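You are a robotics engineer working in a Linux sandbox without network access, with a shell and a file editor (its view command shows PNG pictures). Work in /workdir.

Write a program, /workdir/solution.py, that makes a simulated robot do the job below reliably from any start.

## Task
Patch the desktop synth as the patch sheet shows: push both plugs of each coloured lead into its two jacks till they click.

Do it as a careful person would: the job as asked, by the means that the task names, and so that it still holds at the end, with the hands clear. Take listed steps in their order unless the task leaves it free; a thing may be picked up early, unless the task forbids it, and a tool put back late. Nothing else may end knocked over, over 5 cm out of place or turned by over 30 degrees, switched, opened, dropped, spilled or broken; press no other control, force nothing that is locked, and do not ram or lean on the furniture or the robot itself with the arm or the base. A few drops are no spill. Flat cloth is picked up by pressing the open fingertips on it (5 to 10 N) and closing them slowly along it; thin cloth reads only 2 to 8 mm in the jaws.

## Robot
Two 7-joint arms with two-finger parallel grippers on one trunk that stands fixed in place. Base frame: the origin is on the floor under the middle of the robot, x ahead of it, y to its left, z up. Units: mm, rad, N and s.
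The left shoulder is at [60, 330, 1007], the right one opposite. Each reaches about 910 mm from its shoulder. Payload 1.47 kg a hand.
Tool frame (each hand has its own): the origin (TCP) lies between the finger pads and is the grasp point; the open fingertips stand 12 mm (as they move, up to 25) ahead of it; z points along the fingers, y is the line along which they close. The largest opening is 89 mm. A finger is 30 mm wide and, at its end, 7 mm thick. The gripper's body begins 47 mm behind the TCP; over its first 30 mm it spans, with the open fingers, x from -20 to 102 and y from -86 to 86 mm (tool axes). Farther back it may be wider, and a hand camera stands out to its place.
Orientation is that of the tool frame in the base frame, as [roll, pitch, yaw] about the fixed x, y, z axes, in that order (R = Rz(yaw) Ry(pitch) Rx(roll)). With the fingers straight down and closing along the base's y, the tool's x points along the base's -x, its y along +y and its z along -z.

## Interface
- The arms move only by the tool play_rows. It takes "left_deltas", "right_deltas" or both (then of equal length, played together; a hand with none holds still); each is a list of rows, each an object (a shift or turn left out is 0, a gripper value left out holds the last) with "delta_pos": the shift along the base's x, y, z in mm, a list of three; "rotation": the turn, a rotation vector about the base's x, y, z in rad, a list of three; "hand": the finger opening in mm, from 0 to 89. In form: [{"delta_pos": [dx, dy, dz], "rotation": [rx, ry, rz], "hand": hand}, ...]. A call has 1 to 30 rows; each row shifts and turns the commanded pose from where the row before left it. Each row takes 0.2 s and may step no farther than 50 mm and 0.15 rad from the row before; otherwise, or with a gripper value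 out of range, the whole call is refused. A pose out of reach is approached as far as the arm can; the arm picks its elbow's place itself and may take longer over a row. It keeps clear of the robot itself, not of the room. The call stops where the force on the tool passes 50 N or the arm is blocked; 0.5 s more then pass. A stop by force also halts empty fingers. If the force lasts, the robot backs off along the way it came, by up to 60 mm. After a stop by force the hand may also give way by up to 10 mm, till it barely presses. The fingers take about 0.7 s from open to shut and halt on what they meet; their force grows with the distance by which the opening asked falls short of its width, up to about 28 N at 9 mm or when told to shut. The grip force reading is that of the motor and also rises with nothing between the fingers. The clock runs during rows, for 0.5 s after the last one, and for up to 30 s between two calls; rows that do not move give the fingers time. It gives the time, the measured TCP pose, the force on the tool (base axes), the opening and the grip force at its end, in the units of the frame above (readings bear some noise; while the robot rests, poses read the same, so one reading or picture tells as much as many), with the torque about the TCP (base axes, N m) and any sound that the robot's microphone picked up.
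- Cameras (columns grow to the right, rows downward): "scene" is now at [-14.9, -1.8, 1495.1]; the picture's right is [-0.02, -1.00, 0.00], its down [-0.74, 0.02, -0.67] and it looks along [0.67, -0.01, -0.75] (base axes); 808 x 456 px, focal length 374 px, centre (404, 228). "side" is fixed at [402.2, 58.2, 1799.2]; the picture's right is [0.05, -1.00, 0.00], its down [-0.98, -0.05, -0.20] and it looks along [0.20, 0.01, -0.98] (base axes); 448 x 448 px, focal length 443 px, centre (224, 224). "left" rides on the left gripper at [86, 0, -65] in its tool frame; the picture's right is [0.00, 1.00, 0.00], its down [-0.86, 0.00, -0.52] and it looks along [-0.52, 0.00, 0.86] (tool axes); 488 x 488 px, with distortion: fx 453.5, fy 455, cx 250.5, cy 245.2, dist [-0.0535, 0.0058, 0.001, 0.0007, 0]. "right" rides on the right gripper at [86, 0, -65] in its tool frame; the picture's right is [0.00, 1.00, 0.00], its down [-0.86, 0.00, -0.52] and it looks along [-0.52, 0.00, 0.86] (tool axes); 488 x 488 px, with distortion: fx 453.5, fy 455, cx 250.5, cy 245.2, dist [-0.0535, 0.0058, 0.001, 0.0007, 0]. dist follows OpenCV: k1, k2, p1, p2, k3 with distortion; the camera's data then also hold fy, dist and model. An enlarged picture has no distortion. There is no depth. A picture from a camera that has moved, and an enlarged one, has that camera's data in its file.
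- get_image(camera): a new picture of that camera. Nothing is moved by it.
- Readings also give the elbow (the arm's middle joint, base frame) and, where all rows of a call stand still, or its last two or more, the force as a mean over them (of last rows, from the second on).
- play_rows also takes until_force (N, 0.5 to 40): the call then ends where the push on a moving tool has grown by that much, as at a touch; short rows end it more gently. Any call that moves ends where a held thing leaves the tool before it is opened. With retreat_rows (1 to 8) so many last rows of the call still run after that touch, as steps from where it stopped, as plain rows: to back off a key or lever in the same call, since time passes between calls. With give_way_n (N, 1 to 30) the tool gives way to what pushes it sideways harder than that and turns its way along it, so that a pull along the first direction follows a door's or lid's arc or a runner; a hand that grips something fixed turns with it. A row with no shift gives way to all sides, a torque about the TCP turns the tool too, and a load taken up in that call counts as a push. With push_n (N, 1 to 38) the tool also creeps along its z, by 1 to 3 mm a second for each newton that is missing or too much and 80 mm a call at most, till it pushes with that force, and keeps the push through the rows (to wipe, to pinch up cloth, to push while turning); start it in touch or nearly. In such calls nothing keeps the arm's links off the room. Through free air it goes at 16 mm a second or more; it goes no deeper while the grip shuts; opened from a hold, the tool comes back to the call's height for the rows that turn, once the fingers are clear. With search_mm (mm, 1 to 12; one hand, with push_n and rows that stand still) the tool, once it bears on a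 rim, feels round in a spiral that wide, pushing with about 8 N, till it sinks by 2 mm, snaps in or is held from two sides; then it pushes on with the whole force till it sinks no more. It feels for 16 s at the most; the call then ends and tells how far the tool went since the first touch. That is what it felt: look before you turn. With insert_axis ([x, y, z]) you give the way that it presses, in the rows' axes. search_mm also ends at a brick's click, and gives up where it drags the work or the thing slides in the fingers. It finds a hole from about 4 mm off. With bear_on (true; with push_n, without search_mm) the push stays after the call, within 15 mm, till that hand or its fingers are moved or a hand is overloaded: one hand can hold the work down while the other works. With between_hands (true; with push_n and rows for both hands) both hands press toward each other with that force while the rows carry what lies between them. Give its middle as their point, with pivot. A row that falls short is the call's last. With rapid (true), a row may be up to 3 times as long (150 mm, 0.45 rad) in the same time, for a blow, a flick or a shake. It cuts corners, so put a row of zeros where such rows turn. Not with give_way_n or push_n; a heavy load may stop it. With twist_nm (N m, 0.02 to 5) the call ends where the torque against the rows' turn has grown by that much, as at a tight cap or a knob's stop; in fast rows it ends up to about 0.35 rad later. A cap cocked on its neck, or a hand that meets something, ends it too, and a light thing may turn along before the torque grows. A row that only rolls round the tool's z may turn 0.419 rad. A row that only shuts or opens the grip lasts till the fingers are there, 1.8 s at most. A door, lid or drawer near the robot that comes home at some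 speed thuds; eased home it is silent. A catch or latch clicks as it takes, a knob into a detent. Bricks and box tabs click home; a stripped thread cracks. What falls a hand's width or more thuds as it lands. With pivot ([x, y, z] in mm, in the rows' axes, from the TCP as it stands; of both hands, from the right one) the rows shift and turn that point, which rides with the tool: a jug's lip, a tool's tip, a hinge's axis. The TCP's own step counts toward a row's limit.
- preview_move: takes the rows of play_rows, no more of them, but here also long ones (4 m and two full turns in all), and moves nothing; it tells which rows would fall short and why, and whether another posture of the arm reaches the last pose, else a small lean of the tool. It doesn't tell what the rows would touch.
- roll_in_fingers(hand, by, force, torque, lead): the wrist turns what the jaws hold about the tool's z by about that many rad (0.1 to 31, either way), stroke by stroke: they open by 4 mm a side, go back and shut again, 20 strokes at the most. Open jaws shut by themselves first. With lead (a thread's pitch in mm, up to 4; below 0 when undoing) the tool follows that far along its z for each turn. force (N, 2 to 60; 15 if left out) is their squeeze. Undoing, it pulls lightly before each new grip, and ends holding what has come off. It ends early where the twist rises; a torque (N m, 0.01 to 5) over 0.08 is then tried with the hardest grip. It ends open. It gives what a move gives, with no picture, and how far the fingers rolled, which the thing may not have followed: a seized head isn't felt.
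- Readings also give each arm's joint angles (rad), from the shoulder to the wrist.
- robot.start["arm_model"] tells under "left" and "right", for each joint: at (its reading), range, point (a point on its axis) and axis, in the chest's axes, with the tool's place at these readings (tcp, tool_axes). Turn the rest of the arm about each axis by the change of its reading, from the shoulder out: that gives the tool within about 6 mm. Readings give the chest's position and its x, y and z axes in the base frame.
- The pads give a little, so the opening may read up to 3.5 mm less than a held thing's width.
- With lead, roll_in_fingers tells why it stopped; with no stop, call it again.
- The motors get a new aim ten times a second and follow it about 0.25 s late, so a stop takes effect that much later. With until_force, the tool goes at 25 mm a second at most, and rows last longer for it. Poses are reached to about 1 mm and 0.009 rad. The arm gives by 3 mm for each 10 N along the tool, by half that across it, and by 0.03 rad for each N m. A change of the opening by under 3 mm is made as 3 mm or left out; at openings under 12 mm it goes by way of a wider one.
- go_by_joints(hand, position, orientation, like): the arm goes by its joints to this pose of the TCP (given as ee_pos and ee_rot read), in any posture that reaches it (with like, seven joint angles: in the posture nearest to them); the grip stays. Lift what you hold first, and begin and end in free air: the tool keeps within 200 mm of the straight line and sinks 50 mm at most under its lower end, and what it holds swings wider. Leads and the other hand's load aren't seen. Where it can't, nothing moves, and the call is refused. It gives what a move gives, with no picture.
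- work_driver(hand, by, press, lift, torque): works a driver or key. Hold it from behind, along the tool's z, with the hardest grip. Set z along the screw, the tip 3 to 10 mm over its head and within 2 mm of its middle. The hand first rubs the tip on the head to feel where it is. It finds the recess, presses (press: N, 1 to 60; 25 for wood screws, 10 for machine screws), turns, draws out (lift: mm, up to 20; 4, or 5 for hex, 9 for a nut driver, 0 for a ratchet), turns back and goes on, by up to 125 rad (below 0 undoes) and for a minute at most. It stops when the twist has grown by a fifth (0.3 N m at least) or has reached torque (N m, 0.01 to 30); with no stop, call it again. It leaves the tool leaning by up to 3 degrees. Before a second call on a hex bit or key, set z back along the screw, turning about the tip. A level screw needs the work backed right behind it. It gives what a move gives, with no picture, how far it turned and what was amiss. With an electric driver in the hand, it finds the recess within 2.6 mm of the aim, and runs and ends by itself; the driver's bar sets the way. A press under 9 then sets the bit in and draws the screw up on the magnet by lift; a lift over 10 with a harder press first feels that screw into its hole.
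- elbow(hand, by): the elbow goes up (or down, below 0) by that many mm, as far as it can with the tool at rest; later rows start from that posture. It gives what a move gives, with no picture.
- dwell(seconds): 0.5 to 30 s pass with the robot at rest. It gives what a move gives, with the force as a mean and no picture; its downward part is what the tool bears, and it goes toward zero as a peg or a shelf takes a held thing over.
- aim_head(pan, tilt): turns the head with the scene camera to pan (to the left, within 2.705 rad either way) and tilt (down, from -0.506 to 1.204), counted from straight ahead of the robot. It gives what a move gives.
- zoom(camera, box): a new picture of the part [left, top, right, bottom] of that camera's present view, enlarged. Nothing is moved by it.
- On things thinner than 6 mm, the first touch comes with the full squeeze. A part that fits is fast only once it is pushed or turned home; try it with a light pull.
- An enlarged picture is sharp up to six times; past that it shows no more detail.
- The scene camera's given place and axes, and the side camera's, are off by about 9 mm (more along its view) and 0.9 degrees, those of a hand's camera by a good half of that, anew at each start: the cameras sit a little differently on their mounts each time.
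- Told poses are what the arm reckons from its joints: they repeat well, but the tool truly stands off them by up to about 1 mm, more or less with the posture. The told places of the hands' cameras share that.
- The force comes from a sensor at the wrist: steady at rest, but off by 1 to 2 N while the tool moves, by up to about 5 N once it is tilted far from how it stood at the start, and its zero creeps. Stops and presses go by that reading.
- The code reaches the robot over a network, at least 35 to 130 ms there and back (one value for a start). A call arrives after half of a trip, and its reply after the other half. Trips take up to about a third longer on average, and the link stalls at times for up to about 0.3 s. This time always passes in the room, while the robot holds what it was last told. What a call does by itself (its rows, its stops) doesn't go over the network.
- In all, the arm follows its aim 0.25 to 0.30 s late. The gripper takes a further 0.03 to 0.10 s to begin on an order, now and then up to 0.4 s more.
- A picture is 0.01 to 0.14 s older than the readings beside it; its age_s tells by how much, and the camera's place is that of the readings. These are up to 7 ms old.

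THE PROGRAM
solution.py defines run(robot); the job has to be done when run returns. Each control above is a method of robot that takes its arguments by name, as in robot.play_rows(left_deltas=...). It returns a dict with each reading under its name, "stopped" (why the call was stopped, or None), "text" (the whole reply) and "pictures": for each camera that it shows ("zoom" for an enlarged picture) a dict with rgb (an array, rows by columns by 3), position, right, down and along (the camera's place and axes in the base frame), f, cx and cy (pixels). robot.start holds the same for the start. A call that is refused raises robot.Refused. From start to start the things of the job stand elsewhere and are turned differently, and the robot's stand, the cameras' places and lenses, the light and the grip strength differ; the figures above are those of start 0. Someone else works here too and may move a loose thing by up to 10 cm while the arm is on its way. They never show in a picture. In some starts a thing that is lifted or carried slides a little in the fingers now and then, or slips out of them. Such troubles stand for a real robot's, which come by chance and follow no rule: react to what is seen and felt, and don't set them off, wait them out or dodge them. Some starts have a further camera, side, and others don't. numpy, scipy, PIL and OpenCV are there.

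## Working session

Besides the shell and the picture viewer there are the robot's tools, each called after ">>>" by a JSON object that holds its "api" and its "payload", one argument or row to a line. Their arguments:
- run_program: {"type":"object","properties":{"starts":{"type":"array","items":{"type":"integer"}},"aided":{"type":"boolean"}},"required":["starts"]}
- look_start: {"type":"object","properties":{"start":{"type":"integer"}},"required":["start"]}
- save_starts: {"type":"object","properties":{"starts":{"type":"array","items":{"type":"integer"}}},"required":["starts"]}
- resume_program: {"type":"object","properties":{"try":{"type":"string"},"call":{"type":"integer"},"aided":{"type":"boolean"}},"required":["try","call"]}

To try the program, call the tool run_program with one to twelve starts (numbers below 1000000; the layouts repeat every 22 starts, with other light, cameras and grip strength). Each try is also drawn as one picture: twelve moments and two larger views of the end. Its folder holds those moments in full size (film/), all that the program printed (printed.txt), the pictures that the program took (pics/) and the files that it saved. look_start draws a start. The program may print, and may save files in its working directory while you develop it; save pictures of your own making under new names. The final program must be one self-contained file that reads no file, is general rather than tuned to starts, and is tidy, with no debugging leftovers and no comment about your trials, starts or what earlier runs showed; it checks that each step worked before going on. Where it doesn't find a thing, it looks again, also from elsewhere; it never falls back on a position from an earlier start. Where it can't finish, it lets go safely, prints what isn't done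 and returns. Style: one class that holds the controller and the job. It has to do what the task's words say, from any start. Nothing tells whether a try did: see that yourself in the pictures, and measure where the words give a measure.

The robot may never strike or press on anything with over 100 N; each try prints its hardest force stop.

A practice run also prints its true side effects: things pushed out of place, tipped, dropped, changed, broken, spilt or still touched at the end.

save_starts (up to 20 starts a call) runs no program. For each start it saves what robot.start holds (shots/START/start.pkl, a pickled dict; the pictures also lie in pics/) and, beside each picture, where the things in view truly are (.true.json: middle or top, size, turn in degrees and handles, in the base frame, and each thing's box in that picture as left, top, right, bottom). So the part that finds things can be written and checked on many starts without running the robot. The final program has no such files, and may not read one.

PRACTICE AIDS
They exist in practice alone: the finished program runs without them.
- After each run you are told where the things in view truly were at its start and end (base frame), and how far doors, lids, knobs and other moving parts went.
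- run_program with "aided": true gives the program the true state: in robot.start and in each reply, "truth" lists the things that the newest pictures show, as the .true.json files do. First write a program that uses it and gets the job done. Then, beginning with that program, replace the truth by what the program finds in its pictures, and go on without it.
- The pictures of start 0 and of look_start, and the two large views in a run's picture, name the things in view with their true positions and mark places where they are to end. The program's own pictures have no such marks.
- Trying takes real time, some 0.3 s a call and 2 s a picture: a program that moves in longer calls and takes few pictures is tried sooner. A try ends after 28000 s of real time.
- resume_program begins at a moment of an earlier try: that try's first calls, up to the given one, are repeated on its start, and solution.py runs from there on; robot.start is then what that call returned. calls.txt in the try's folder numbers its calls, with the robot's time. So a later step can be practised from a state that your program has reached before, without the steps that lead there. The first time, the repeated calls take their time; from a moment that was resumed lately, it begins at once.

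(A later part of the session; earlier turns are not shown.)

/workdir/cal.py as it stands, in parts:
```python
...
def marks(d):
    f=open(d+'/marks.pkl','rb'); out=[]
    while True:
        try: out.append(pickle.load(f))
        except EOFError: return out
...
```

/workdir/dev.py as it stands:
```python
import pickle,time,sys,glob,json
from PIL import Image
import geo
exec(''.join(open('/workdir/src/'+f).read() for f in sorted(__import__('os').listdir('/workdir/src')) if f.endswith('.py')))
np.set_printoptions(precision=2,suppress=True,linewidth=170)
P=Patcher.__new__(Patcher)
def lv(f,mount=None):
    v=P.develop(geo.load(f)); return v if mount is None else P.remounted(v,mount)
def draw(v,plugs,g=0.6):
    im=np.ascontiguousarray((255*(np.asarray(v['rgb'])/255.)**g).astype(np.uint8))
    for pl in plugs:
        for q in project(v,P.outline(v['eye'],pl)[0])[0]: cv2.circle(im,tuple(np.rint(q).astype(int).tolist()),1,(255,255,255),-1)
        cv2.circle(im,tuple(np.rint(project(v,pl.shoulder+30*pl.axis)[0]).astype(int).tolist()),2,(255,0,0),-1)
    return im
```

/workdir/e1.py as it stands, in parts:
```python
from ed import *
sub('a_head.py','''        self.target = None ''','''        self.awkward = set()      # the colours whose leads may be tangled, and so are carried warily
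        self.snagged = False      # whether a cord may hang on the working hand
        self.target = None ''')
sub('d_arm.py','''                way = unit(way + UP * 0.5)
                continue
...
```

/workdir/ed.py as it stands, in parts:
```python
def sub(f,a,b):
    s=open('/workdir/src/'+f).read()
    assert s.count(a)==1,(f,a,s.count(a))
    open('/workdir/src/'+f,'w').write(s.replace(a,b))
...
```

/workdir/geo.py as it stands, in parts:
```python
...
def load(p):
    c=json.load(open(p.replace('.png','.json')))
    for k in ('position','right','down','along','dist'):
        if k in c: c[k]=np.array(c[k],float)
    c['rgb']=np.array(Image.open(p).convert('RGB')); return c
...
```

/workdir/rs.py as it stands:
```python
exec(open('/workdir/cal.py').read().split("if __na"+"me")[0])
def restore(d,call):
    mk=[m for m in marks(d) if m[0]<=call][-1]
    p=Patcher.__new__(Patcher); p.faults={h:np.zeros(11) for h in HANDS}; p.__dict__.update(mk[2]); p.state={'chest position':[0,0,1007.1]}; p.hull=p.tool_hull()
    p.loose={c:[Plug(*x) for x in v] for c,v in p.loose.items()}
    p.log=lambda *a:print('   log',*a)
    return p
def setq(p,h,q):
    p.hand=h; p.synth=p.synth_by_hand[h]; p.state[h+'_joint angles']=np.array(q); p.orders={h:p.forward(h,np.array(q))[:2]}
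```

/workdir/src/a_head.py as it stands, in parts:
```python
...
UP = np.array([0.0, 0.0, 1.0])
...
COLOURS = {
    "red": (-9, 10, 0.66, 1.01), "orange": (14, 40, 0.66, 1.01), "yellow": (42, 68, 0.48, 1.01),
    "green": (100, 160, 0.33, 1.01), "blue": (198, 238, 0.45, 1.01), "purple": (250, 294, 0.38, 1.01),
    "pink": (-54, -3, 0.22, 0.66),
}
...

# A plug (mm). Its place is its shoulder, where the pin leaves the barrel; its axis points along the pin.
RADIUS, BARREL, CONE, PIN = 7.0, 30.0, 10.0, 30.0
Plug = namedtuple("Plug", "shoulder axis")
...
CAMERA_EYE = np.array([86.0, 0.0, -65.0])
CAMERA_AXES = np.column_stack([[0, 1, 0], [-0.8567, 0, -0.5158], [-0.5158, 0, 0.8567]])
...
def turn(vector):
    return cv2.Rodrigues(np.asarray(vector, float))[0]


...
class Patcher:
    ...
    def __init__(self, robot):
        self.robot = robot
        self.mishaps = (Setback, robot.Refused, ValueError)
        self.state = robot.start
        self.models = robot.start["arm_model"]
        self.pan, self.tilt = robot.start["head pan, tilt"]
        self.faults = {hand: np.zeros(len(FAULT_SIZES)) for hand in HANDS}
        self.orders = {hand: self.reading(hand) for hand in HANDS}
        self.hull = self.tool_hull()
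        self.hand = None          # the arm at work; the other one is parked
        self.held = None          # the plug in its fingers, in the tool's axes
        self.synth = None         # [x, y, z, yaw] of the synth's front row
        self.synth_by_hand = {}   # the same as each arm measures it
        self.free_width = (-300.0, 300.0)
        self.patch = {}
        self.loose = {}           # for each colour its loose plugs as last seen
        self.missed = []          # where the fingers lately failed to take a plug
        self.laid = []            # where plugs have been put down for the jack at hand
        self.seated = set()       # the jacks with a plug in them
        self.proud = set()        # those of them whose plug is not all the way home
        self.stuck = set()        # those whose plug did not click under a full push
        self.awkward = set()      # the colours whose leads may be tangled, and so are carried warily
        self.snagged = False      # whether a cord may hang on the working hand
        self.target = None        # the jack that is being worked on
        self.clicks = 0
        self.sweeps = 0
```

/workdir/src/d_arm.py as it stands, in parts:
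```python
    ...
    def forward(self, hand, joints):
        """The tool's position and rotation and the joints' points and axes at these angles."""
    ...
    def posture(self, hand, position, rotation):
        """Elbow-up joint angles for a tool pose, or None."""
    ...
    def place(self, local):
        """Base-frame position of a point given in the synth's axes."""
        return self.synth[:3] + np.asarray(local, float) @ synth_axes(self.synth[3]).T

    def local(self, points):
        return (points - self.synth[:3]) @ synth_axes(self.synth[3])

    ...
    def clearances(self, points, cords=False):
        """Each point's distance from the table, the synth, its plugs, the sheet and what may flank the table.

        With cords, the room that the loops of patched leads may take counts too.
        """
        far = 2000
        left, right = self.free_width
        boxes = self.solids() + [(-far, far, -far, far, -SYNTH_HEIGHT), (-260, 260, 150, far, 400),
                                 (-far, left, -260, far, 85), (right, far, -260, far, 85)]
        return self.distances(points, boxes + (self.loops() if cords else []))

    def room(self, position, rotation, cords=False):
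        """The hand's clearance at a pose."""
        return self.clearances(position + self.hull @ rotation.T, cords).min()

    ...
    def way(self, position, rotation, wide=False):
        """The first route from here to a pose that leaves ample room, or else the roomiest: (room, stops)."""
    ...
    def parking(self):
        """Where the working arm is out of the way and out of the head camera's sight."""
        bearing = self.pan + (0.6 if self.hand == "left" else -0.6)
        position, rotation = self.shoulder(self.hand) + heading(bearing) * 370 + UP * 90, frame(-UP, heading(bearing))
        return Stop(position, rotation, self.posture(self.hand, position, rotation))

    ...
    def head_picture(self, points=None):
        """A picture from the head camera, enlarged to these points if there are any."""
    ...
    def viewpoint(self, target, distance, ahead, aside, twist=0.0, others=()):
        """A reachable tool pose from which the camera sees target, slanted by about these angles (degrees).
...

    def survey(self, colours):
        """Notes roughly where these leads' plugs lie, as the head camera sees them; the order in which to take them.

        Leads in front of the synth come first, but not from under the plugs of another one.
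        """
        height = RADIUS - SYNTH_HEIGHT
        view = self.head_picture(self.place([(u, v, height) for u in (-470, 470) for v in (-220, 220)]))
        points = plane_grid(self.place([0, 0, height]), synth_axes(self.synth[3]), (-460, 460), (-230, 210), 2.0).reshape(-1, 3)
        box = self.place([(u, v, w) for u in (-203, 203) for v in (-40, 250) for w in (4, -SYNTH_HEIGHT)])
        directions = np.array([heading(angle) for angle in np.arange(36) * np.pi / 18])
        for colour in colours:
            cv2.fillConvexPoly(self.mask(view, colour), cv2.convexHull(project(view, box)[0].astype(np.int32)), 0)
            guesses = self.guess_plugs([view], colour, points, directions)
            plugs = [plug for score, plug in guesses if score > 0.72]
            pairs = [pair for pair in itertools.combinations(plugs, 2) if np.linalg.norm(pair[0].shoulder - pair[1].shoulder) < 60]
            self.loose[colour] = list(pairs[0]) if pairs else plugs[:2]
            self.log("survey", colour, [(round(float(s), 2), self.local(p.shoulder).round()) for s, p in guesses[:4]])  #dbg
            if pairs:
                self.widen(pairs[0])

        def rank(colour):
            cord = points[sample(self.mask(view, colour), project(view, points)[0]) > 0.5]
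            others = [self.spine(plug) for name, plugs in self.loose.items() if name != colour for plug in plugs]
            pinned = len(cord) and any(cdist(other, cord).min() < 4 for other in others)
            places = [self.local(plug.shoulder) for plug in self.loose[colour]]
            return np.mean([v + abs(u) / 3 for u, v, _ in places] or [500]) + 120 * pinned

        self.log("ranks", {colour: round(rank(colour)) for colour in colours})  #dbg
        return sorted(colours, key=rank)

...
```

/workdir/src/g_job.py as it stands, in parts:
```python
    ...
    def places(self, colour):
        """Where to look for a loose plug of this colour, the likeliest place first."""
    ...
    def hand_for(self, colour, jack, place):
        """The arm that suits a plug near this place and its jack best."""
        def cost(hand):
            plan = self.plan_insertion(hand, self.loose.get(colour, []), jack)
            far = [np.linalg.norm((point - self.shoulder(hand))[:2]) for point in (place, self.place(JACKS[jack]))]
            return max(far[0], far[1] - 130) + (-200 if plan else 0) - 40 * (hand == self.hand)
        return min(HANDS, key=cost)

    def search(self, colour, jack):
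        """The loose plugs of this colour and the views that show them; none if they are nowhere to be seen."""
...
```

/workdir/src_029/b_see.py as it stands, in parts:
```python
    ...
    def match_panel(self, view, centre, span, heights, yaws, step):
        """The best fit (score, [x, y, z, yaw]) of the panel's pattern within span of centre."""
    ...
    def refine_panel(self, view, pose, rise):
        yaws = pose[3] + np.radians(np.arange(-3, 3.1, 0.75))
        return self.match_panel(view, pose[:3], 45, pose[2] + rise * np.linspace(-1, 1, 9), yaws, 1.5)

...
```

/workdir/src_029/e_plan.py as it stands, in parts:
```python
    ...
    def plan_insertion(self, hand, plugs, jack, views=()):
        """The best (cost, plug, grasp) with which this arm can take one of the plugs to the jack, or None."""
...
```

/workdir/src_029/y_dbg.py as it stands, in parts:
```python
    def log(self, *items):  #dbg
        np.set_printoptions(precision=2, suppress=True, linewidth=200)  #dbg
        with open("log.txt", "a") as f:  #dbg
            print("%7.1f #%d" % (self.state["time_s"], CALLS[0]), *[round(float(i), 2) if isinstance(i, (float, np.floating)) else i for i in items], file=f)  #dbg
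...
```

View /workdir/v/a.png

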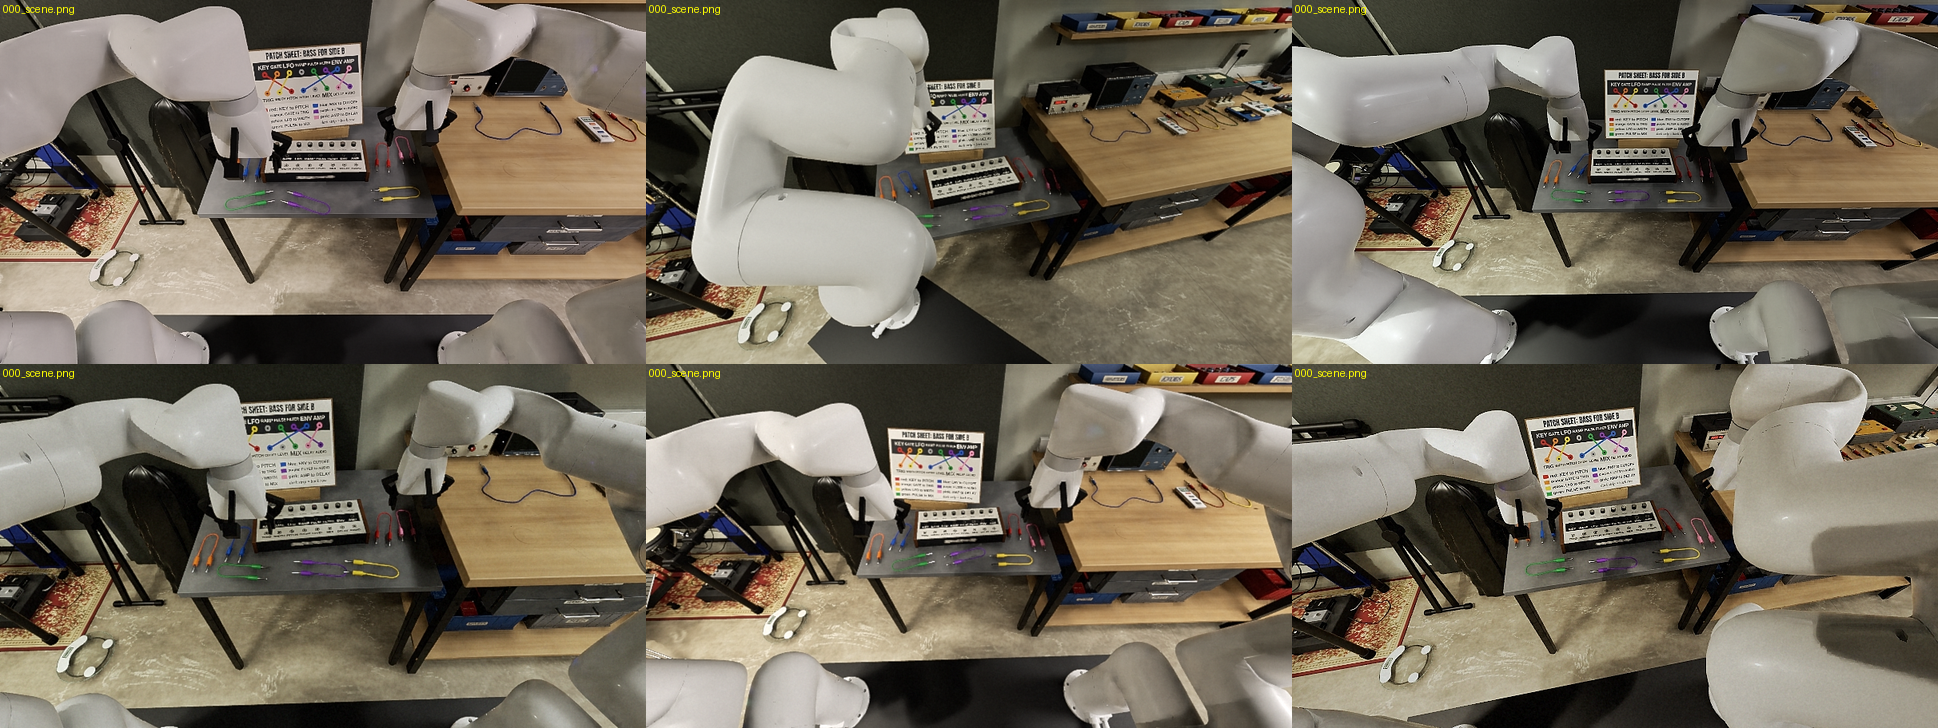

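```bash
cd /workdir; cat > t40.py <<'E'
exec(open('/workdir/rs.py').read())
np.set_printoptions(precision=0,suppress=True,linewidth=200)
d='runs/031_start35'
for call,q in [(1417,[0.32,0.23,-0.32,2.36,0.15,0.23,-0.26]),(1813,[-0.32,0.27,0.39,2.31,1.35,0.2,-1.43]),(1818,[0.47,0.45,-0.23,2.48,0.73,-0.51,-0.34]),(3106,[-0.77,0.29,0.75,2.34,2.6,0.37,-2.75]),(3112,[0.3,0.33,-0.08,2.41,0.98,-0.27,-0.64]),(1810,[-0.75,0.28,0.73,2.34,2.6,0.37,-2.76]),(1815,[0.91,0.66,-0.52,2.59,0.45,-0.96,0.1])]:
    p=restore(d,call); setq(p,'right',q)
    pos,rot=p.orders['right']
    pts=p.local(pos+p.hull@rot.T)
    tips=p.local(pos+np.array([(x,y,12) for x in(-15,15) for y in(-51,51)]+[(0,y,-47) for y in (-86,86)])@rot.T)
    low=pts[pts[:,2]<100]
    print(call,p.free_width,'tcp',p.local(pos),'room',round(p.room(pos,rot,True)),'maxu<100',low[low[:,0].argmax()] if len(low) else None,'tips',tips.tolist().__repr__()[:0],tips)
    _,_,points,axes=p.forward('right',np.array(q)); print('   wrist',p.local(points[5]))
print(p.synth)
E
python3 t40.py; grep -n "#1412\|#1413\|#1414\|#1417" runs/031_start35/calls.txt | head; sed -n '1414,1420p' runs/031_start35/calls.txt | cut -c1-250
```

```text
1417 (np.float64(-394.6079903472967), np.float64(462.03929066810025)) tcp [368. -79.  37.] room 30 maxu<100 [432. -98.  81.] tips  [[ 320.  -95.   17.]
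 [ 421.  -84.   25.]
 [ 316.  -67.   27.]
 [ 417.  -56.   35.]
 [ 281. -105.   75.]
 [ 451.  -85.   88.]]
   wrist [ 349. -232.  245.]
1813 (np.float64(-394.6079903472967), np.float64(462.03929066810025)) tcp [332. -73.  32.] room 45 maxu<100 [ 417. -148.   91.] tips  [[ 281.  -91.   26.]
 [ 378.  -69.    3.]
 [ 279.  -65.   42.]
 [ 376.  -44.   19.]
 [ 265. -114.   90.]
 [ 428.  -78.   52.]]
   wrist [ 336. -219.  246.]
1818 (np.float64(-394.6079903472967), np.float64(462.03929066810025)) tcp [368. -76.  15.] room 41 maxu<100 [ 420. -109.   66.] tips  [[ 321.  -69.  -12.]
 [ 419.  -90.    4.]
 [ 322.  -47.    8.]
 [ 421.  -68.   24.]
 [ 273.  -88.   36.]
 [ 439. -123.   63.]]
   wrist [ 277. -280.  145.]
3106 (np.float64(-394.6079903472967), np.float64(462.03929066810025)) tcp [335. -70.  51.] room 42 maxu<100 [ 415. -203.   94.] tips  [[ 282.  -77.   43.]
 [ 380.  -60.   21.]
 [ 284.  -60.   67.]
 [ 382.  -43.   46.]
 [ 264. -121.   95.]
 [ 430.  -92.   59.]]
   wrist [ 376. -228.  251.]
3112 (np.float64(-394.6079903472967), np.float64(462.03929066810025)) tcp [361. -74.  28.] room 41 maxu<100 [ 421. -101.   74.] tips  [[ 311.  -71.    7.]
 [ 411.  -89.   11.]
 [ 314.  -47.   24.]
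 [ 415.  -65.   28.]
 [ 270.  -85.   63.]
 [ 440. -116.   69.]]
   wrist [ 277. -253.  194.]
1810 (np.float64(-394.6079903472967), np.float64(462.03929066810025)) tcp [336. -69.  52.] room 42 maxu<100 [ 417. -202.   97.] tips  [[ 283.  -77.   43.]
 [ 382.  -59.   24.]
 [ 285.  -60.   68.]
 [ 383.  -42.   48.]
 [ 265. -121.   95.]
 [ 431.  -91.   62.]]
   wrist [ 375. -228.  252.]
1815 (np.float64(-394.6079903472967), np.float64(462.03929066810025)) tcp [278. -83.  42.] room 71 maxu<100 [ 337. -131.   66.] tips  [[ 232.  -77.   13.]
 [ 332.  -82.   34.]
 [ 227.  -63.   38.]
 [ 327.  -68.   60.]
 [ 187. -120.   46.]
 [ 355. -128.   81.]]
   wrist [ 262. -336.   93.]
[650.  27. 788.   0.]
1414 2196.6 s go_by_joints
1415 2197.7 s dwell
1416 2197.8 s get_image
1417 2201.0 s go_by_joints
1418 2201.1 s get_image
1419 2201.2 s zoom
1420 2203.0 s go_by_joints
```

```bash
cd /workdir; cat > t41.py <<'E'
exec(open('/workdir/rs.py').read())
import re,glob
np.set_printoptions(precision=0,suppress=True,linewidth=200)
# for every logged posture: the largest |u| of the hull (ajar) below w=85
for d in sorted(glob.glob('runs/029_*'))+['runs/031_start35']:
    ms=marks(d); p=restore(d,10**6); res=[]
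    for l in open(d+'/log.txt'):
        m=re.match(r'\s*([\d.]+) #(\d+)\s+(?:NOTE|\.) ([lr]) (\d+) (.*?) off .* q \[([^\]]*)\]',l)
        if not m: continue
        h={'l':'left','r':'right'}[m[3]]; q=np.array(m[6].split(),float)
        setq(p,h,q); pos,rot=p.orders[h]
        pts=p.local(pos+p.hull@rot.T); low=pts[(pts[:,2]<85)&(pts[:,2]>0)]
        if len(low): res.append((low[:,0].max(),int(m[2]),m[5][:6],low[low[:,0].argmax()]))
    res.sort(key=lambda r:-r[0])
    print(d,np.array(p.free_width),[(int(r[0]),r[1],r[2],int(r[3][2])) for r in res[:4]])
E
python3 t41.py
```

```text
runs/029_start66 [-422.  436.] [(396, 622, "{'unti", 4), (396, 623, '{}', 10), (391, 618, '{}', 51), (390, 621, '{}', 24)]
runs/029_start67 [-414.  396.] [(372, 338, '{}', 33), (372, 862, '{}', 24), (372, 863, "{'unti", 9), (372, 864, '{}', 16)]
runs/029_start68 [-434.  406.] [(291, 85, '{}', 32), (288, 86, "{'unti", 19), (288, 87, '{}', 19), (287, 81, 'joints', 64)]
runs/029_start69 [-404.  414.] [(388, 935, "{'unti", 13), (388, 936, '{}', 13), (388, 934, '{}', 25), (388, 931, '{}', 59)]
runs/029_start70 [-415.  404.] [(380, 783, '{}', 57), (379, 787, "{'unti", 7), (379, 788, '{}', 7), (378, 786, '{}', 26)]
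runs/029_start71 [-431.  458.] [(401, 770, '{}', 79), (380, 500, 'joints', 74), (377, 507, '{}', 48), (376, 510, '{}', 15)]
runs/029_start80 [-431.  412.] [(381, 609, "{'unti", 13), (381, 610, '{}', 19), (381, 608, '{}', 29), (381, 605, '{}', 65)]
runs/029_start82 [-423.  402.] [(372, 858, '{}', 65), (365, 861, '{}', 29), (365, 862, "{'unti", 11), (365, 863, '{}', 18)]
runs/029_start83 [-434.  418.] [(389, 741, "{'unti", 67), (389, 742, '{}', 67), (389, 740, '{}', 79), (388, 737, '{}', 56)]
runs/029_start84 [-388.  358.] [(345, 645, "{'unti", 50), (345, 646, '{}', 50), (344, 644, '{}', 63), (341, 641, '{}', 71)]
runs/029_start85 [-380.  426.] [(409, 591, '{}', 15), (409, 589, '{}', 28), (408, 590, "{'unti", 9), (408, 586, '{}', 59)]
runs/029_start87 [-413.  394.] [(386, 848, "{'unti", 9), (386, 849, '{}', 9), (385, 844, '{}', 51), (384, 847, '{}', 22)]
runs/031_start35 [-395.  462.] [(432, 1417, 'joints', 80), (422, 2447, '{}', 75), (420, 2946, '{}', 73), (420, 3112, 'joints', 73)]
```

```bash
cd /workdir; grep -h "survey\|confirmed" runs/031_start35/log.txt | sed 's/array//g; s/  */ /g' | grep "pink\|red" | cut -c1-200 | head -12; echo; grep -h "survey\|confirmed" runs/029_start71/log.txt | sed 's/array//g; s/  */ /g' | grep "pink\|red" | cut -c1-200 | head; ls shots/13/pics; cat shots/13/pics/000_scene.json; python3 -c "
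import json
t=json.load(open('shots/13/pics/000_scene.true.json'))
print([ (x['name'],x.get('centre'),x.get('yaw')) for x in t['things'] if 'plug' not in x['name'] and 'lead' not in x['name']])"
```

```text
 84.6 #67 survey red [(0.92, ([306., 48., -51.])), (0.88, ([263., 54., -51.])), (0.55, ([274., 156., -51.])), (0.41, ([446., -68., -51.]))]
 84.6 #67 survey pink [(0.99, ([414., 94., -51.])), (0.76, ([370., 88., -51.])), (0.58, ([366., 203., -51.])), (0.57, ([418., 214., -51.]))]
 1263.2 #829 confirmed red 0.98 [280.54 37.52 -50.57] [-0.99 0.13 0. ] 1
 1263.2 #829 confirmed red 0.98 [237.19 43.81 -50.51] [-0.99 0.13 0. ] 2
 1373.0 #898 confirmed red 0.95 [-119.05 -65.43 -37.41] [-0.69 -0.14 -0.71] 1
 1519.0 #992 confirmed red 0.96 [-95.68 -63.72 -37.11] [-0.65 -0.29 -0.7 ] 1
 1896.0 #1229 confirmed pink 0.98 [341.06 80.78 -50.67] [-1. -0.01 0. ] 1
 1896.0 #1229 confirmed pink 0.97 [384.57 80.24 -50.73] [-1. 0. 0.] 2
 1959.5 #1259 confirmed pink 0.98 [187.52 -92.78 -50.36] [ 0.79 0.62 -0. ] 1
 2076.3 #1341 confirmed pink 0.72 [212.21 12.69 -36.28] [-0.57 -0.39 -0.72] 1
 2137.4 #1386 confirmed pink 0.93 [212.38 12.59 -35.34] [-0.58 -0.39 -0.71] 1
 2197.7 #1416 confirmed pink 1.0 [258.09 46.81 -42.4 ] [-0.29 -0.84 -0.45] 1

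 85.7 #68 survey red [(0.99, ([275., 6., -51.])), (0.96, ([318., -3., -51.]))]
 85.7 #68 survey pink [(0.95, ([363., -76., -51.])), (0.89, ([409., -76., -51.])), (0.52, ([362., 36., -51.])), (0.52, ([374., 62., -51.]))]
 758.9 #505 confirmed pink 1.0 [312.28 -70.46 -50.45] [-1. -0.04 -0. ] 1
 758.9 #505 confirmed pink 0.96 [355.91 -71.8 -50.59] [-1. -0.03 0. ] 2
 852.4 #568 confirmed pink 0.94 [155.47 -66.47 -36.36] [-0.72 0.05 -0.69] 1
 1174.6 #779 confirmed red 0.97 [269.15 2.27 -51.29] [-1. 0.09 0. ] 1
 1174.6 #779 confirmed red 0.96 [225.75 8.68 -51.17] [-1. 0.09 0. ] 2
 1283.2 #848 confirmed red 0.95 [-125.91 -66.16 -36.89] [-0.7 -0.1 -0.7] 1
000_left.json
000_left.png
000_left.true.json
000_right.json
000_right.png
000_right.true.json
000_scene.json
000_scene.png
000_scene.true.json
000_side.json
000_side.png
000_side.true.json
{"position": [-16.1, 0.7, 1493.2], "right": [0.0074, -1.0, 0.0], "down": [-0.7597, -0.0056, -0.6502], "along": [0.6502, 0.0048, -0.7597], "f": 336.2, "cx": 404.0, "cy": 228.0, "age_s": 0.049}[]
```

```bash
cd /workdir; cat cal.py | head -60; ls runs/029_start71/pics | head -30; sed -n '60,72p' runs/029_start71/calls.txt
```

```text
exec(open('/workdir/dev.py').read())
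import re,os
np.set_printoptions(precision=2,suppress=True,linewidth=190)
def marks(d):
    f=open(d+'/marks.pkl','rb'); out=[]
    while True:
        try: out.append(pickle.load(f))
        except EOFError: return out
def shots(d):
    """(call, kind, hand, q, file) of hand pictures"""
    calls=[l.split() for l in open(d+'/calls.txt') if l[0].isdigit()]
    pics=sorted(glob.glob(d+'/pics/*.png'),key=lambda f:int(os.path.basename(f).split('_')[0]))
    pics=[f for f in pics if not os.path.basename(f).startswith('000')]
    nums=[int(c[0]) for c in calls if c[3] in('get_image','zoom')]
    assert len(nums)==len(pics),(len(nums),len(pics))
    q={}; qs={}; kinds={}
    for l in open(d+'/log.txt'):
        m=re.search(r'#(\d+) +(?:\.|NOTE) ([lr]) .* q \[(.*?)\]',l)
        if m: qs[int(m[1])]=(m[2],np.array([float(x) for x in m[3].split()])); continue
        m=re.search(r'#(\d+) (\w+)',l)
        if m: kinds.setdefault(int(m[1]),m[2])
    out=[]
    for n,f in zip(nums,pics):
        h=f.split('_')[-1][:-4]
        if h in HANDS:
            k=max(k for k in qs if k<n and qs[k][0]==h[0])
            out.append((n,kinds.get(n),h,qs[k][1],f))
    return out
if __name__=='__main__':
  data={}
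  for s in (2,3,4,5,7,8,9,14):
    d=f'runs/021_start{s}'; mk=marks(d); m=mk[-1][2]
    p=Patcher.__new__(Patcher); p.__dict__.update(m); p.state={'chest position':[0,0,1007.1]}
    sh=shots(d)
    for h in HANDS:
        first=next(x[2] for x in mk if h in x[2]['synth_by_hand'])
        pose=first['synth_by_hand'][h]; mount=m['mounts'][h]
        ss=[]
        for n,kind,hh,q,f in sh:
            if hh==h and kind=='jacks':
                v=lv(f); vm=P.remounted(v,mount); nums,places=p.find_jacks(vm,pose)
                _,_,pts,ax=p.forward(h,q)
                ss.append(({k:v[k] for k in('eye','axes','f','fy','cx','cy','dist')},nums,project(vm,places)[0],pts,ax,q))
        data[s,h]=(ss,pose,mount)
  pickle.dump(data,open('cal.pkl','wb'))
000_left.json
000_left.png
000_right.json
000_right.png
000_scene.json
000_scene.png
000_side.json
000_side.png
005_scene.json
005_scene.png
006_scene.json
006_scene.png
007_zoom.json
007_zoom.png
008_scene.json
008_scene.png
009_zoom.json
009_zoom.png
012_left.json
012_left.png
016_left.json
016_left.png
019_left.json
019_left.png
023_left.json
023_left.png
026_left.json
026_left.png
031_left.json
031_left.png
60 76.3 s get_image
61 78.4 s go_by_joints
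62 80.2 s go_by_joints
63 81.3 s dwell
64 81.3 s get_image
65 83.6 s go_by_joints
66 85.7 s go_by_joints
67 85.8 s get_image
68 85.9 s zoom
69 89.0 s go_by_joints
70 90.0 s dwell
71 90.1 s get_image
72 92.1 s go_by_joints
```

```bash
cd /workdir; cat dev.py; cat > e7.py <<'E'
exec(open('/workdir/ed.py').read())
sub('d_arm.py','''        view = self.head_picture(self.place([(u, v, height) for u in (-470, 470) for v in (-220, 220)]))
''','''        view = self.aligned(self.head_picture(self.place([(u, v, height) for u in (-470, 470) for v in (-220, 220)])))
''')
sub('d_arm.py','''    def survey(self, colours):
''','''    def aligned(self, view):
        """A head camera's view with the camera moved so that it sees the synth where the hands have measured it."""
        z, yaw = self.synth[2:]
        score, seen = self.refine_panel(view, self.match_panel(view, self.synth[:3], 90, [z], [yaw], 3.0)[1], 0)
        self.log("aligned", score, seen - self.synth)  #dbg
        if score < 0.55:
            return view
        spin = turn(UP * (yaw - seen[3]))
        return dict(view, eye=self.synth[:3] + spin @ (view["eye"] - seen[:3]), axes=spin @ view["axes"])

    def survey(self, colours):
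''')
sub('d_arm.py','''        With cords, the room that the loops of patched leads may take counts too.
        """
        far = 2000
        left, right = self.free_width
''','''        With cords, it is for a hand that swings past: the loops of patched leads count too, and the flanks lie nearer.
        """
        far = 2000
        left, right = self.free_width
        if cords:
            left, right = min(left + 45, -NEAR_FLANK), max(right - 45, NEAR_FLANK)
''')
sub('a_head.py','''self.free_width = (-300.0, 300.0)''','''self.free_width = (-NEAR_FLANK, NEAR_FLANK)''')
sub('a_head.py','''
# A plug (mm).''','''NEAR_FLANK = 300.0  # beyond this, higher furniture may stand beside the table

# A plug (mm).''')
E
python3 e7.py; ./build.sh; sed -n 20,28p src/a_head.py
```

```text
import pickle,time,sys,glob,json
from PIL import Image
import geo
exec(''.join(open('/workdir/src/'+f).read() for f in sorted(__import__('os').listdir('/workdir/src')) if f.endswith('.py')))
np.set_printoptions(precision=2,suppress=True,linewidth=170)
P=Patcher.__new__(Patcher)
def lv(f,mount=None):
    v=P.develop(geo.load(f)); return v if mount is None else P.remounted(v,mount)
def draw(v,plugs,g=0.6):
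    im=np.ascontiguousarray((255*(np.asarray(v['rgb'])/255.)**g).astype(np.uint8))
    for pl in plugs:
        for q in project(v,P.outline(v['eye'],pl)[0])[0]: cv2.circle(im,tuple(np.rint(q).astype(int).tolist()),1,(255,255,255),-1)
        cv2.circle(im,tuple(np.rint(project(v,pl.shoulder+30*pl.axis)[0]).astype(int).tolist()),2,(255,0,0),-1)
    return im

# The synth in its own axes (mm): right, away and up from the middle of its front row.
PITCH, ROW_GAP, SYNTH_HEIGHT = 42.0, 50.0, 58.0
JACKS = np.array([[(k % 8 - 3.5) * PITCH, k // 8 * ROW_GAP, 0.0] for k in range(16)])
NEAR_FLANK = 300.0  # beyond this, higher furniture may stand beside the table

# A plug (mm). Its place is its shoulder, where the pin leaves the barrel; its axis points along the pin.
RADIUS, BARREL, CONE, PIN = 7.0, 30.0, 10.0, 30.0
Plug = namedtuple("Plug", "shoulder axis")
```

```bash
cd /workdir; cat > t42.py <<'E'
exec(open('/workdir/rs.py').read())
np.set_printoptions(precision=0,suppress=True,linewidth=200)
from multiprocessing import Pool
def one(d):
    out=[]
    mk=marks(d)[0]; p=restore(d,mk[0]); old={c:[p.local(x.shoulder) for x in v] for c,v in p.loose.items()}; oldw=p.free_width
    calls=[l.split() for l in open(d+'/calls.txt') if l[0].isdigit()]
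    pics=[f for f in sorted(glob.glob(d+'/pics/*.png'),key=lambda f:int(os.path.basename(f).split('_')[0])) if not os.path.basename(f).startswith('000')]
    nums=[int(c[0]) for c in calls if c[3] in('get_image','zoom')]
    f=[f for k,f in zip(nums,pics) if k<=mk[0] and 'zoom' in f][-1]
    p.head_picture=lambda pts=None: lv(f)
    p.log=lambda *a: out.append(a) if a[0]=='aligned' else None
    p.free_width=(-300,300); p.loose={}
    t=time.time(); order=p.survey(list(COLOURS)); t=time.time()-t
    true={}
    for l in open(d+'/log.txt'):
        m=re.search(r'#(\d+) confirmed (\w+) [\d.]+ \[(.*?)\]',l)
        if m:
            e=true.setdefault(m[2],(m[1],[]))
            if e[0]==m[1]: e[1].append(np.array(m[3].split(),float))
    err=lambda L:np.array([min(np.linalg.norm((x-y)[:2]) for y in true[c][1]) for c in L for x in L[c] if c in true])
    new={c:[p.local(x.shoulder) for x in v] for c,v in p.loose.items()}
    hw=[x[0] for c in true for x in true[c][1]]
    return d,round(float(out[0][1]),2),out[0][2],'old',np.median(err(old)).round(),err(old).max().round(),'new',np.median(err(new)).round(),err(new).max().round(),len(err(new)),np.array(oldw),np.array(p.free_width),np.array([min(hw),max(hw)]),round(t,1),[c[:2] for c in order]
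with Pool(6) as pool:
    for r in pool.map(one,sorted(glob.glob('runs/029_*'))+sorted(glob.glob('runs/031_*'))+sorted(glob.glob('runs/026_*'))): print(*r)
E
time python3 t42.py
```

```text
runs/029_start66 0.85 [ -2. -10.   0.   0.] old 13.0 658.0 new 4.0 9.0 14 [-414.  436.] [-422.  424.] [-374.  370.] 1.4 ['gr', 'ye', 'pu', 'pi', 're', 'bl', 'or']
runs/029_start67 0.88 [3. 1. 0. 0.] old 5.0 10.0 new 3.0 8.0 14 [-414.  396.] [-414.  398.] [-365.  348.] 2.5 ['gr', 'pu', 'ye', 'or', 're', 'bl', 'pi']
runs/029_start68 0.88 [-0.  1.  0. -0.] old 4.0 5.0 new 3.0 6.0 8 [-434.  406.] [-432.  407.] [-282.  128.] 1.8 ['ye', 'gr', 'pu', 'bl', 'or', 're', 'pi']
runs/029_start69 0.86 [9. 5. 0. 0.] old 13.0 40.0 new 4.0 36.0 14 [-404.  404.] [-400.  409.] [-335.  362.] 1.3 ['pu', 'gr', 're', 'bl', 'ye', 'or', 'pi']
runs/029_start70 0.87 [6. 9. 0. 0.] old 10.0 22.0 new 2.0 12.0 14 [-415.  396.] [-406.  408.] [-353.  355.] 2.2 ['pu', 'gr', 'ye', 'or', 're', 'pi', 'bl']
runs/029_start71 0.87 [  1. -47.   0.  -0.] old 42.0 53.0 new 4.0 6.0 14 [-388.  458.] [-434.  410.] [-383.  356.] 1.9 ['pu', 'ye', 'gr', 'pi', 'bl', 're', 'or']
runs/029_start80 0.86 [-4.  2.  0.  0.] old 5.0 8.0 new 2.0 8.0 14 [-431.  412.] [-429.  414.] [-388.  365.] 1.4 ['pu', 'gr', 'ye', 're', 'pi', 'bl', 'or']
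runs/029_start82 0.82 [22.  3.  0. -0.] old 22.0 34.0 new 6.0 8.0 14 [-423.  402.] [-420.  403.] [-359.  345.] 2.4 ['pu', 'gr', 'ye', 'bl', 're', 'or', 'pi']
runs/029_start83 0.79 [26. -1.  0.  0.] old 24.0 29.0 new 7.0 9.0 13 [-434.  418.] [-436.  417.] [-380.  357.] 2.6 ['pu', 'ye', 'gr', 're', 'or', 'pi', 'bl']
runs/029_start84 0.83 [ -7. -14.   0.   0.] old 14.0 24.0 new 4.0 9.0 14 [-367.  358.] [-380.  345.] [-332.  303.] 1.9 ['gr', 'ye', 'pu', 'bl', 're', 'pi', 'or']
runs/029_start85 0.86 [-15.   3.   0.   0.] old 16.0 26.0 new 4.0 18.0 14 [-380.  419.] [-376.  421.] [-335.  376.] 2.2 ['pu', 'ye', 'gr', 're', 'pi', 'bl', 'or']
runs/029_start87 0.85 [21.  7.  0. -0.] old 24.0 76.0 new 5.0 68.0 14 [-413.  392.] [-406.  398.] [-347.  356.] 1.5 ['gr', 'ye', 'pu', 'or', 're', 'bl', 'pi']
runs/031_start10 0.85 [-23.   2.   0.   0.] old 20.0 27.0 new 5.0 9.0 13 [-424.  389.] [-420.  393.] [-379.  346.] 1.9 ['pu', 'ye', 'gr', 're', 'bl', 'or', 'pi']
runs/031_start11 0.88 [ 0. -4.  0. -0.] old 5.0 9.0 new 3.0 7.0 14 [-395.  416.] [-401.  412.] [-358.  364.] 2.2 ['pu', 'ye', 'gr', 'bl', 're', 'or', 'pi']
runs/031_start12 0.88 [-10.  -2.   0.   0.] old 8.0 13.0 new 4.0 10.0 13 [-411.  408.] [-414.  406.] [-363.  359.] 2.5 ['pu', 'ye', 'gr', 'pi', 're', 'or', 'bl']
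runs/031_start15 0.85 [9. 5. 0. 0.] old 15.0 20.0 new 7.0 14.0 13 [-430.  387.] [-426.  392.] [-388.  345.] 1.8 ['ye', 'gr', 'pu', 're', 'or', 'bl', 'pi']
runs/031_start35 0.85 [ 11. -25.   0.   0.] old 26.0 32.0 new 2.0 5.0 13 [-368.  462.] [-394.  436.] [-344.  385.] 2.4 ['pu', 'gr', 'ye', 'bl', 're', 'or', 'pi']
runs/031_start39 0.85 [18.  2.  0.  0.] old 17.0 21.0 new 4.0 6.0 13 [-434.  411.] [-432.  411.] [-380.  356.] 1.9 ['pu', 'ye', 'gr', 're', 'or', 'pi', 'bl']
runs/031_start68 0.88 [-0.  1.  0. -0.] old 5.0 7.0 new 2.0 3.0 14 [-434.  406.] [-432.  408.] [-383.  358.] 2.4 ['ye', 'gr', 'pu', 'bl', 'or', 're', 'pi']
runs/031_start7 0.89 [  1. -21.   0.   0.] old 22.0 25.0 new 3.0 11.0 14 [-374.  432.] [-396.  414.] [-342.  359.] 1.9 ['pu', 'gr', 'or', 're', 'ye', 'bl', 'pi']
runs/031_start8 0.87 [-7. 15.  0.  0.] old 17.0 22.0 new 3.0 7.0 13 [-426.  391.] [-412.  405.] [-366.  366.] 1.0 ['pu', 'gr', 'ye', 'or', 're', 'bl', 'pi']
runs/031_start83 0.79 [24. -1.  0.  0.] old 22.0 30.0 new 7.0 9.0 13 [-434.  418.] [-436.  416.] [-380.  357.] 0.6 ['pu', 'ye', 'gr', 're', 'or', 'pi', 'bl']
runs/031_start84 0.83 [ -7. -15.   0.   0.] old 14.0 23.0 new 4.0 13.0 14 [-367.  359.] [-380.  343.] [-332.  303.] 1.9 ['gr', 'ye', 'pu', 'bl', 're', 'pi', 'or']
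runs/031_start9 0.79 [11. 21.  0. -0.] old 19.0 38.0 new 7.0 13.0 12 [-337.  406.] [-333.  413.] [-374.  354.] 1.8 ['pu', 'ye', 'gr', 'pi', 'or', 'bl', 're']
runs/026_start27 0.87 [ 7. 14.  0.  0.] old 12.0 26.0 new 2.0 5.0 14 [-438.  390.] [-428.  402.] [-383.  356.] 1.6 ['pu', 'ye', 'gr', 'pi', 'or', 'bl', 're']
runs/026_start28 0.83 [-33.  -1.   0.  -0.] old 29.0 54.0 new 7.0 23.0 14 [-407.  328.] [-407.  326.] [-370.  300.] 1.5 ['gr', 'pu', 'or', 'ye', 'bl', 'pi', 're']
runs/026_start29 0.88 [ 1. -8.  0.  0.] old 8.0 13.0 new 3.0 9.0 14 [-388.  416.] [-394.  408.] [-343.  360.] 2.1 ['pu', 'gr', 'or', 're', 'ye', 'bl', 'pi']
runs/026_start30 0.86 [-7.  6.  0.  0.] old 7.0 15.0 new 5.0 8.0 13 [-412.  394.] [-406.  401.] [-366.  367.] 1.5 ['pu', 'gr', 'ye', 'or', 'bl', 'pi', 're']
runs/026_start31 0.88 [-2. -2.  0.  0.] old 2.0 9.0 new 3.0 5.0 12 [-418.  406.] [-418.  406.] [-374.  354.] 1.7 ['pu', 'ye', 'gr', 'pi', 'bl', 'or', 're']
runs/026_start32 0.85 [-18.   7.   0.  -0.] old 16.0 29.0 new 6.0 9.0 13 [-430.  382.] [-422.  390.] [-379.  346.] 1.2 ['pu', 'ye', 'gr', 're', 'bl', 'or', 'pi']
runs/026_start33 0.88 [-8. -0.  0.  0.] old 8.0 15.0 new 2.0 6.0 14 [-398.  412.] [-397.  412.] [-358.  364.] 1.9 ['pu', 'ye', 'gr', 'bl', 're', 'or', 'pi']
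runs/026_start34 0.89 [ -3. -17.   0.   0.] old 17.0 20.0 new 2.0 5.0 13 [-401.  428.] [-417.  410.] [-363.  359.] 1.2 ['pu', 'ye', 'gr', 'pi', 're', 'or', 'bl']
runs/026_start35 0.85 [  9. -25.   0.   0.] old 26.0 529.0 new 2.0 6.0 13 [-300.  464.] [-392.  438.] [-345.  385.] 1.8 ['pu', 'gr', 'ye', 'bl', 're', 'or', 'pi']
runs/026_start37 0.89 [-22. -10.   0.   0.] old 24.0 53.0 new 3.0 71.0 14 [-424.  409.] [-434.  400.] [-388.  345.] 1.1 ['pu', 'gr', 're', 'ye', 'or', 'bl', 'pi']
runs/026_start39 0.85 [16.  2.  0.  0.] old 17.0 21.0 new 3.0 4.0 13 [-434.  411.] [-432.  409.] [-380.  356.] 1.0 ['pu', 'ye', 'gr', 're', 'or', 'pi', 'bl']
runs/026_start42 0.87 [-7. 14.  0.  0.] old 12.0 21.0 new 5.0 10.0 13 [-424.  402.] [-410.  416.] [-366.  374.] 1.6 ['pu', 'ye', 'gr', 'pi', 're', 'bl', 'or']
real	0m11.826s
user	0m22.778s
sys	0m0.379s
```

```bash
cd /workdir; cat > t43.py <<'E'
exec(open('/workdir/rs.py').read())
np.set_printoptions(precision=0,suppress=True,linewidth=200)
from multiprocessing import Pool
def one(d):
    out=[]
    mk=marks(d)[0]; p=restore(d,mk[0])
    calls=[l.split() for l in open(d+'/calls.txt') if l[0].isdigit()]
    pics=[f for f in sorted(glob.glob(d+'/pics/*.png'),key=lambda f:int(os.path.basename(f).split('_')[0])) if not os.path.basename(f).startswith('000')]
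    nums=[int(c[0]) for c in calls if c[3] in('get_image','zoom')]
    f=[f for k,f in zip(nums,pics) if k<=mk[0] and 'zoom' in f][-1]
    p.head_picture=lambda pts=None: lv(f)
    p.log=lambda *a: None
    p.free_width=(-300,300); p.loose={}
    order=p.survey(list(COLOURS))
    for c in ('orange','pink','red','blue'):
        if not p.loose[c]: out.append(c[:2]+' none'); continue
        centre=p.places(c)[0]; jack=p.patch[c][0]
        h=p.hand_for(c,jack,centre); p.hand=h; p.synth=p.synth_by_hand[h]
        setq(p,h,p.parking().joints)
        views=[];ds=[];rooms=[]
        for a,s in ((24, 14), (6, -14), (30, -16), (10, 18)):
            v=p.viewpoint(centre,235,a,s,others=views)
            if v is None: continue
            views.append({'axes':v[1]@CAMERA_AXES}); ds.append(int(np.linalg.norm(v[0]+v[1]@CAMERA_EYE-centre)))
            r,st=p.way(*v); rooms.append(int(r)); setq(p,h,p.posture(h,*v))
            if len(views)==3: break
        pl=p.plan_insertion(h,p.loose[c],jack)
        if pl:
            g=pl[2]; r,st=p.way(g.position+g.side*45,g.rotation); rooms.append((int(r),int(st[-1].position[2]-(g.position+g.side*45)[2])))
        out.append(f'{c[:2]} {h[0]} {ds} {rooms}')
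    return d[-7:]+' '+' | '.join(out)
ds={}
for d in sorted(glob.glob('runs/02[469]_*'))+sorted(glob.glob('runs/031_*')): ds[int(d.split('start')[1])%22]=d
print(sorted(ds))
with Pool(6) as pool:
    for r in pool.map(one,[ds[k] for k in sorted(ds) if not ds[k].startswith('runs/024')]): print(r)
E
time python3 t43.py
```

```text
[0, 1, 2, 3, 4, 5, 6, 7, 8, 9, 10, 11, 12, 13, 14, 15, 16, 17, 18, 19, 20, 21]
start66 or l [285, 335, 335] [131, 29, 42] | pi r [335, 285, 234] [46, 26, 36, (41, 130)] | re r [285, 235, 235] [36, 36, 34, (0, 190)] | bl l [285, 285, 235] [152, 33, 33]
start67 or l [234, 335, 334] [42, 25, 53, (37, 130)] | pi r [334, 285, 334] [46, 28, 45, (26, 190)] | re r [285, 235, 235] [40, 37, 31, (2, 190)] | bl l [234, 335, 285] [155, 27, 38, (29, 190)]
start68 or l [234, 334, 334] [42, 26, 53, (38, 130)] | pi r [335, 285, 335] [46, 30, 48, (33, 130)] | re r [235, 235, 234] [41, 38, 25, (20, 190)] | bl l [235, 285, 234] [39, 48, 48, (32, 190)]
start69 or l [285, 335, 335] [35, 27, 43, (34, 190)] | pi r [334, 285, 334] [46, 26, 46] | re r [285, 235, 234] [37, 37, 58, (40, 130)] | bl l [235, 234, 334] [157, 30, 28, (27, 190)]
start70 or l [234, 335, 334] [43, 38, 53, (35, 130)] | pi r [335, 285, 235] [47, 28, 38, (40, 130)] | re r [285, 235, 235] [40, 36, 40, (28, 130)] | bl l [285, 234, 334] [147, 26, 28, (30, 80)]
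start71 or l [235, 335, 335] [42, 42, 53, (37, 130)] | pi r [335, 285, 235] [46, 28, 47, (42, 130)] | re r [235, 235, 235] [35, 32, 35, (5, 190)] | bl l [235, 285, 234] [41, 45, 44, (13, 0)]
start28 or l [234, 334, 334] [47, 29, 53, (40, 130)] | pi r [335, 235, 235] [46, 33, 32, (-14, 0)] | re r [335, 235, 285] [46, 43, 35] | bl l [234, 285, 285] [157, 29, 29]
_start7 or l [235, 334, 334] [47, 29, 54, (42, 130)] | pi r [335, 235, 285] [46, 41, 28] | re r [285, 235, 235] [38, 38, 30, (-8, 0)] | bl l [234, 285, 285] [157, 25, 29]
_start8 or l [285, 335, 335] [31, 27, 53, (33, 130)] | pi r [335, 285, 235] [46, 30, 26, (-6, 40)] | re r [335, 235, 285] [52, 40, 34] | bl l [234, 335, 285] [153, 37, 38]
_start9 or l [335, 334, 334] [26, 34, 37] | pi l [235, 235, 285] [32, 26, 36] | re l [235, 235, 285] [26, 35, 30] | bl l [285, 334, 334] [25, 37, 37]
start10 or l [335, 335, 334] [61, 50, 53, (39, 130)] | pi r [285, 235, 235] [38, 35, 40] | re r [235, 235, 234] [44, 39, 38, (10, 80)] | bl l [235, 285, 285] [48, 39, 28, (30, 80)]
start11 or l [285, 335, 335] [33, 26, 42, (6, 80)] | pi r [335, 285, 285] [46, 30, 50, (6, 190)] | re r [235, 235, 285] [36, 29, 32, (25, 190)] | bl l [234, 285, 285] [158, 28, 29, (6, 40)]
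start12 or l [285, 335, 335] [35, 26, 54, (39, 130)] | pi r [335, 235, 235] [46, 27, 37, (-15, 80)] | re r [235, 235, 234] [37, 31, 32, (1, 40)] | bl l [235, 285, 285] [159, 28, 35]
start35 or l [285, 335, 334] [34, 28, 42, (42, 190)] | pi r [335, 285, 334] [46, 26, 47] | re r [235, 235, 235] [44, 31, 36, (-8, 190)] | bl l [234, 335, 285] [154, 32, 38, (5, 0)]
start80 or l [285, 335, 335] [35, 27, 42, (33, 190)] | pi r [335, 285, 235] [46, 29, 43, (26, 190)] | re r [235, 235, 234] [38, 33, 36, (8, 80)] | bl l [235, 285, 235] [49, 28, 34]
start15 or l [335, 334, 334] [59, 50, 53, (36, 130)] | pi r [335, 235, 234] [46, 43, 25] | re r [235, 235, 235] [43, 36, 36, (10, 40)] | bl l [235, 285, 285] [30, 35, 34]
start82 or l [285, 335, 335] [34, 25, 42, (46, 190)] | pi r [335, 285, 334] [46, 26, 48] | re r [234, 235, 235] [25, 33, 34, (1, 190)] | bl l [235, 285, 285] [160, 27, 41, (29, 130)]
start83 or l [234, 335, 335] [26, 34, 53, (39, 130)] | pi r [335, 235, 234] [46, 25, 28, (-22, 40)] | re r [285, 235, 234] [37, 37, 29, (13, 0)] | bl l [234, 285, 234] [151, 34, 31]
start84 or l [285, 335, 335] [28, 27, 42] | pi r [334, 285, 235] [46, 27, 36, (40, 130)] | re r [334, 285, 334] [46, 25, 50] | bl l [235, 335, 234] [41, 27, 25, (28, 80)]
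start85 or l [235, 335, 335] [45, 37, 41] | pi r [335, 285, 285] [46, 31, 36, (31, 130)] | re r [235, 235, 235] [39, 45, 34, (20, 190)] | bl l [285, 335, 334] [36, 28, 53, (36, 130)]
start42 or l [234, 335, 335] [47, 37, 42, (40, 190)] | pi r [335, 235, 235] [46, 25, 38, (41, 130)] | re r [235, 235, 285] [37, 27, 34, (5, 130)] | bl l [234, 285, 285] [156, 32, 31]
start87 or l [235, 335, 334] [46, 33, 53, (38, 130)] | pi r [335, 285, 235] [46, 29, 25, (-19, 40)] | re r [234, 235, 285] [29, 34, 35] | bl l [235, 285, 334] [57, 36, 37]
real	0m47.377s
user	1m33.196s
sys	0m0.316s
```

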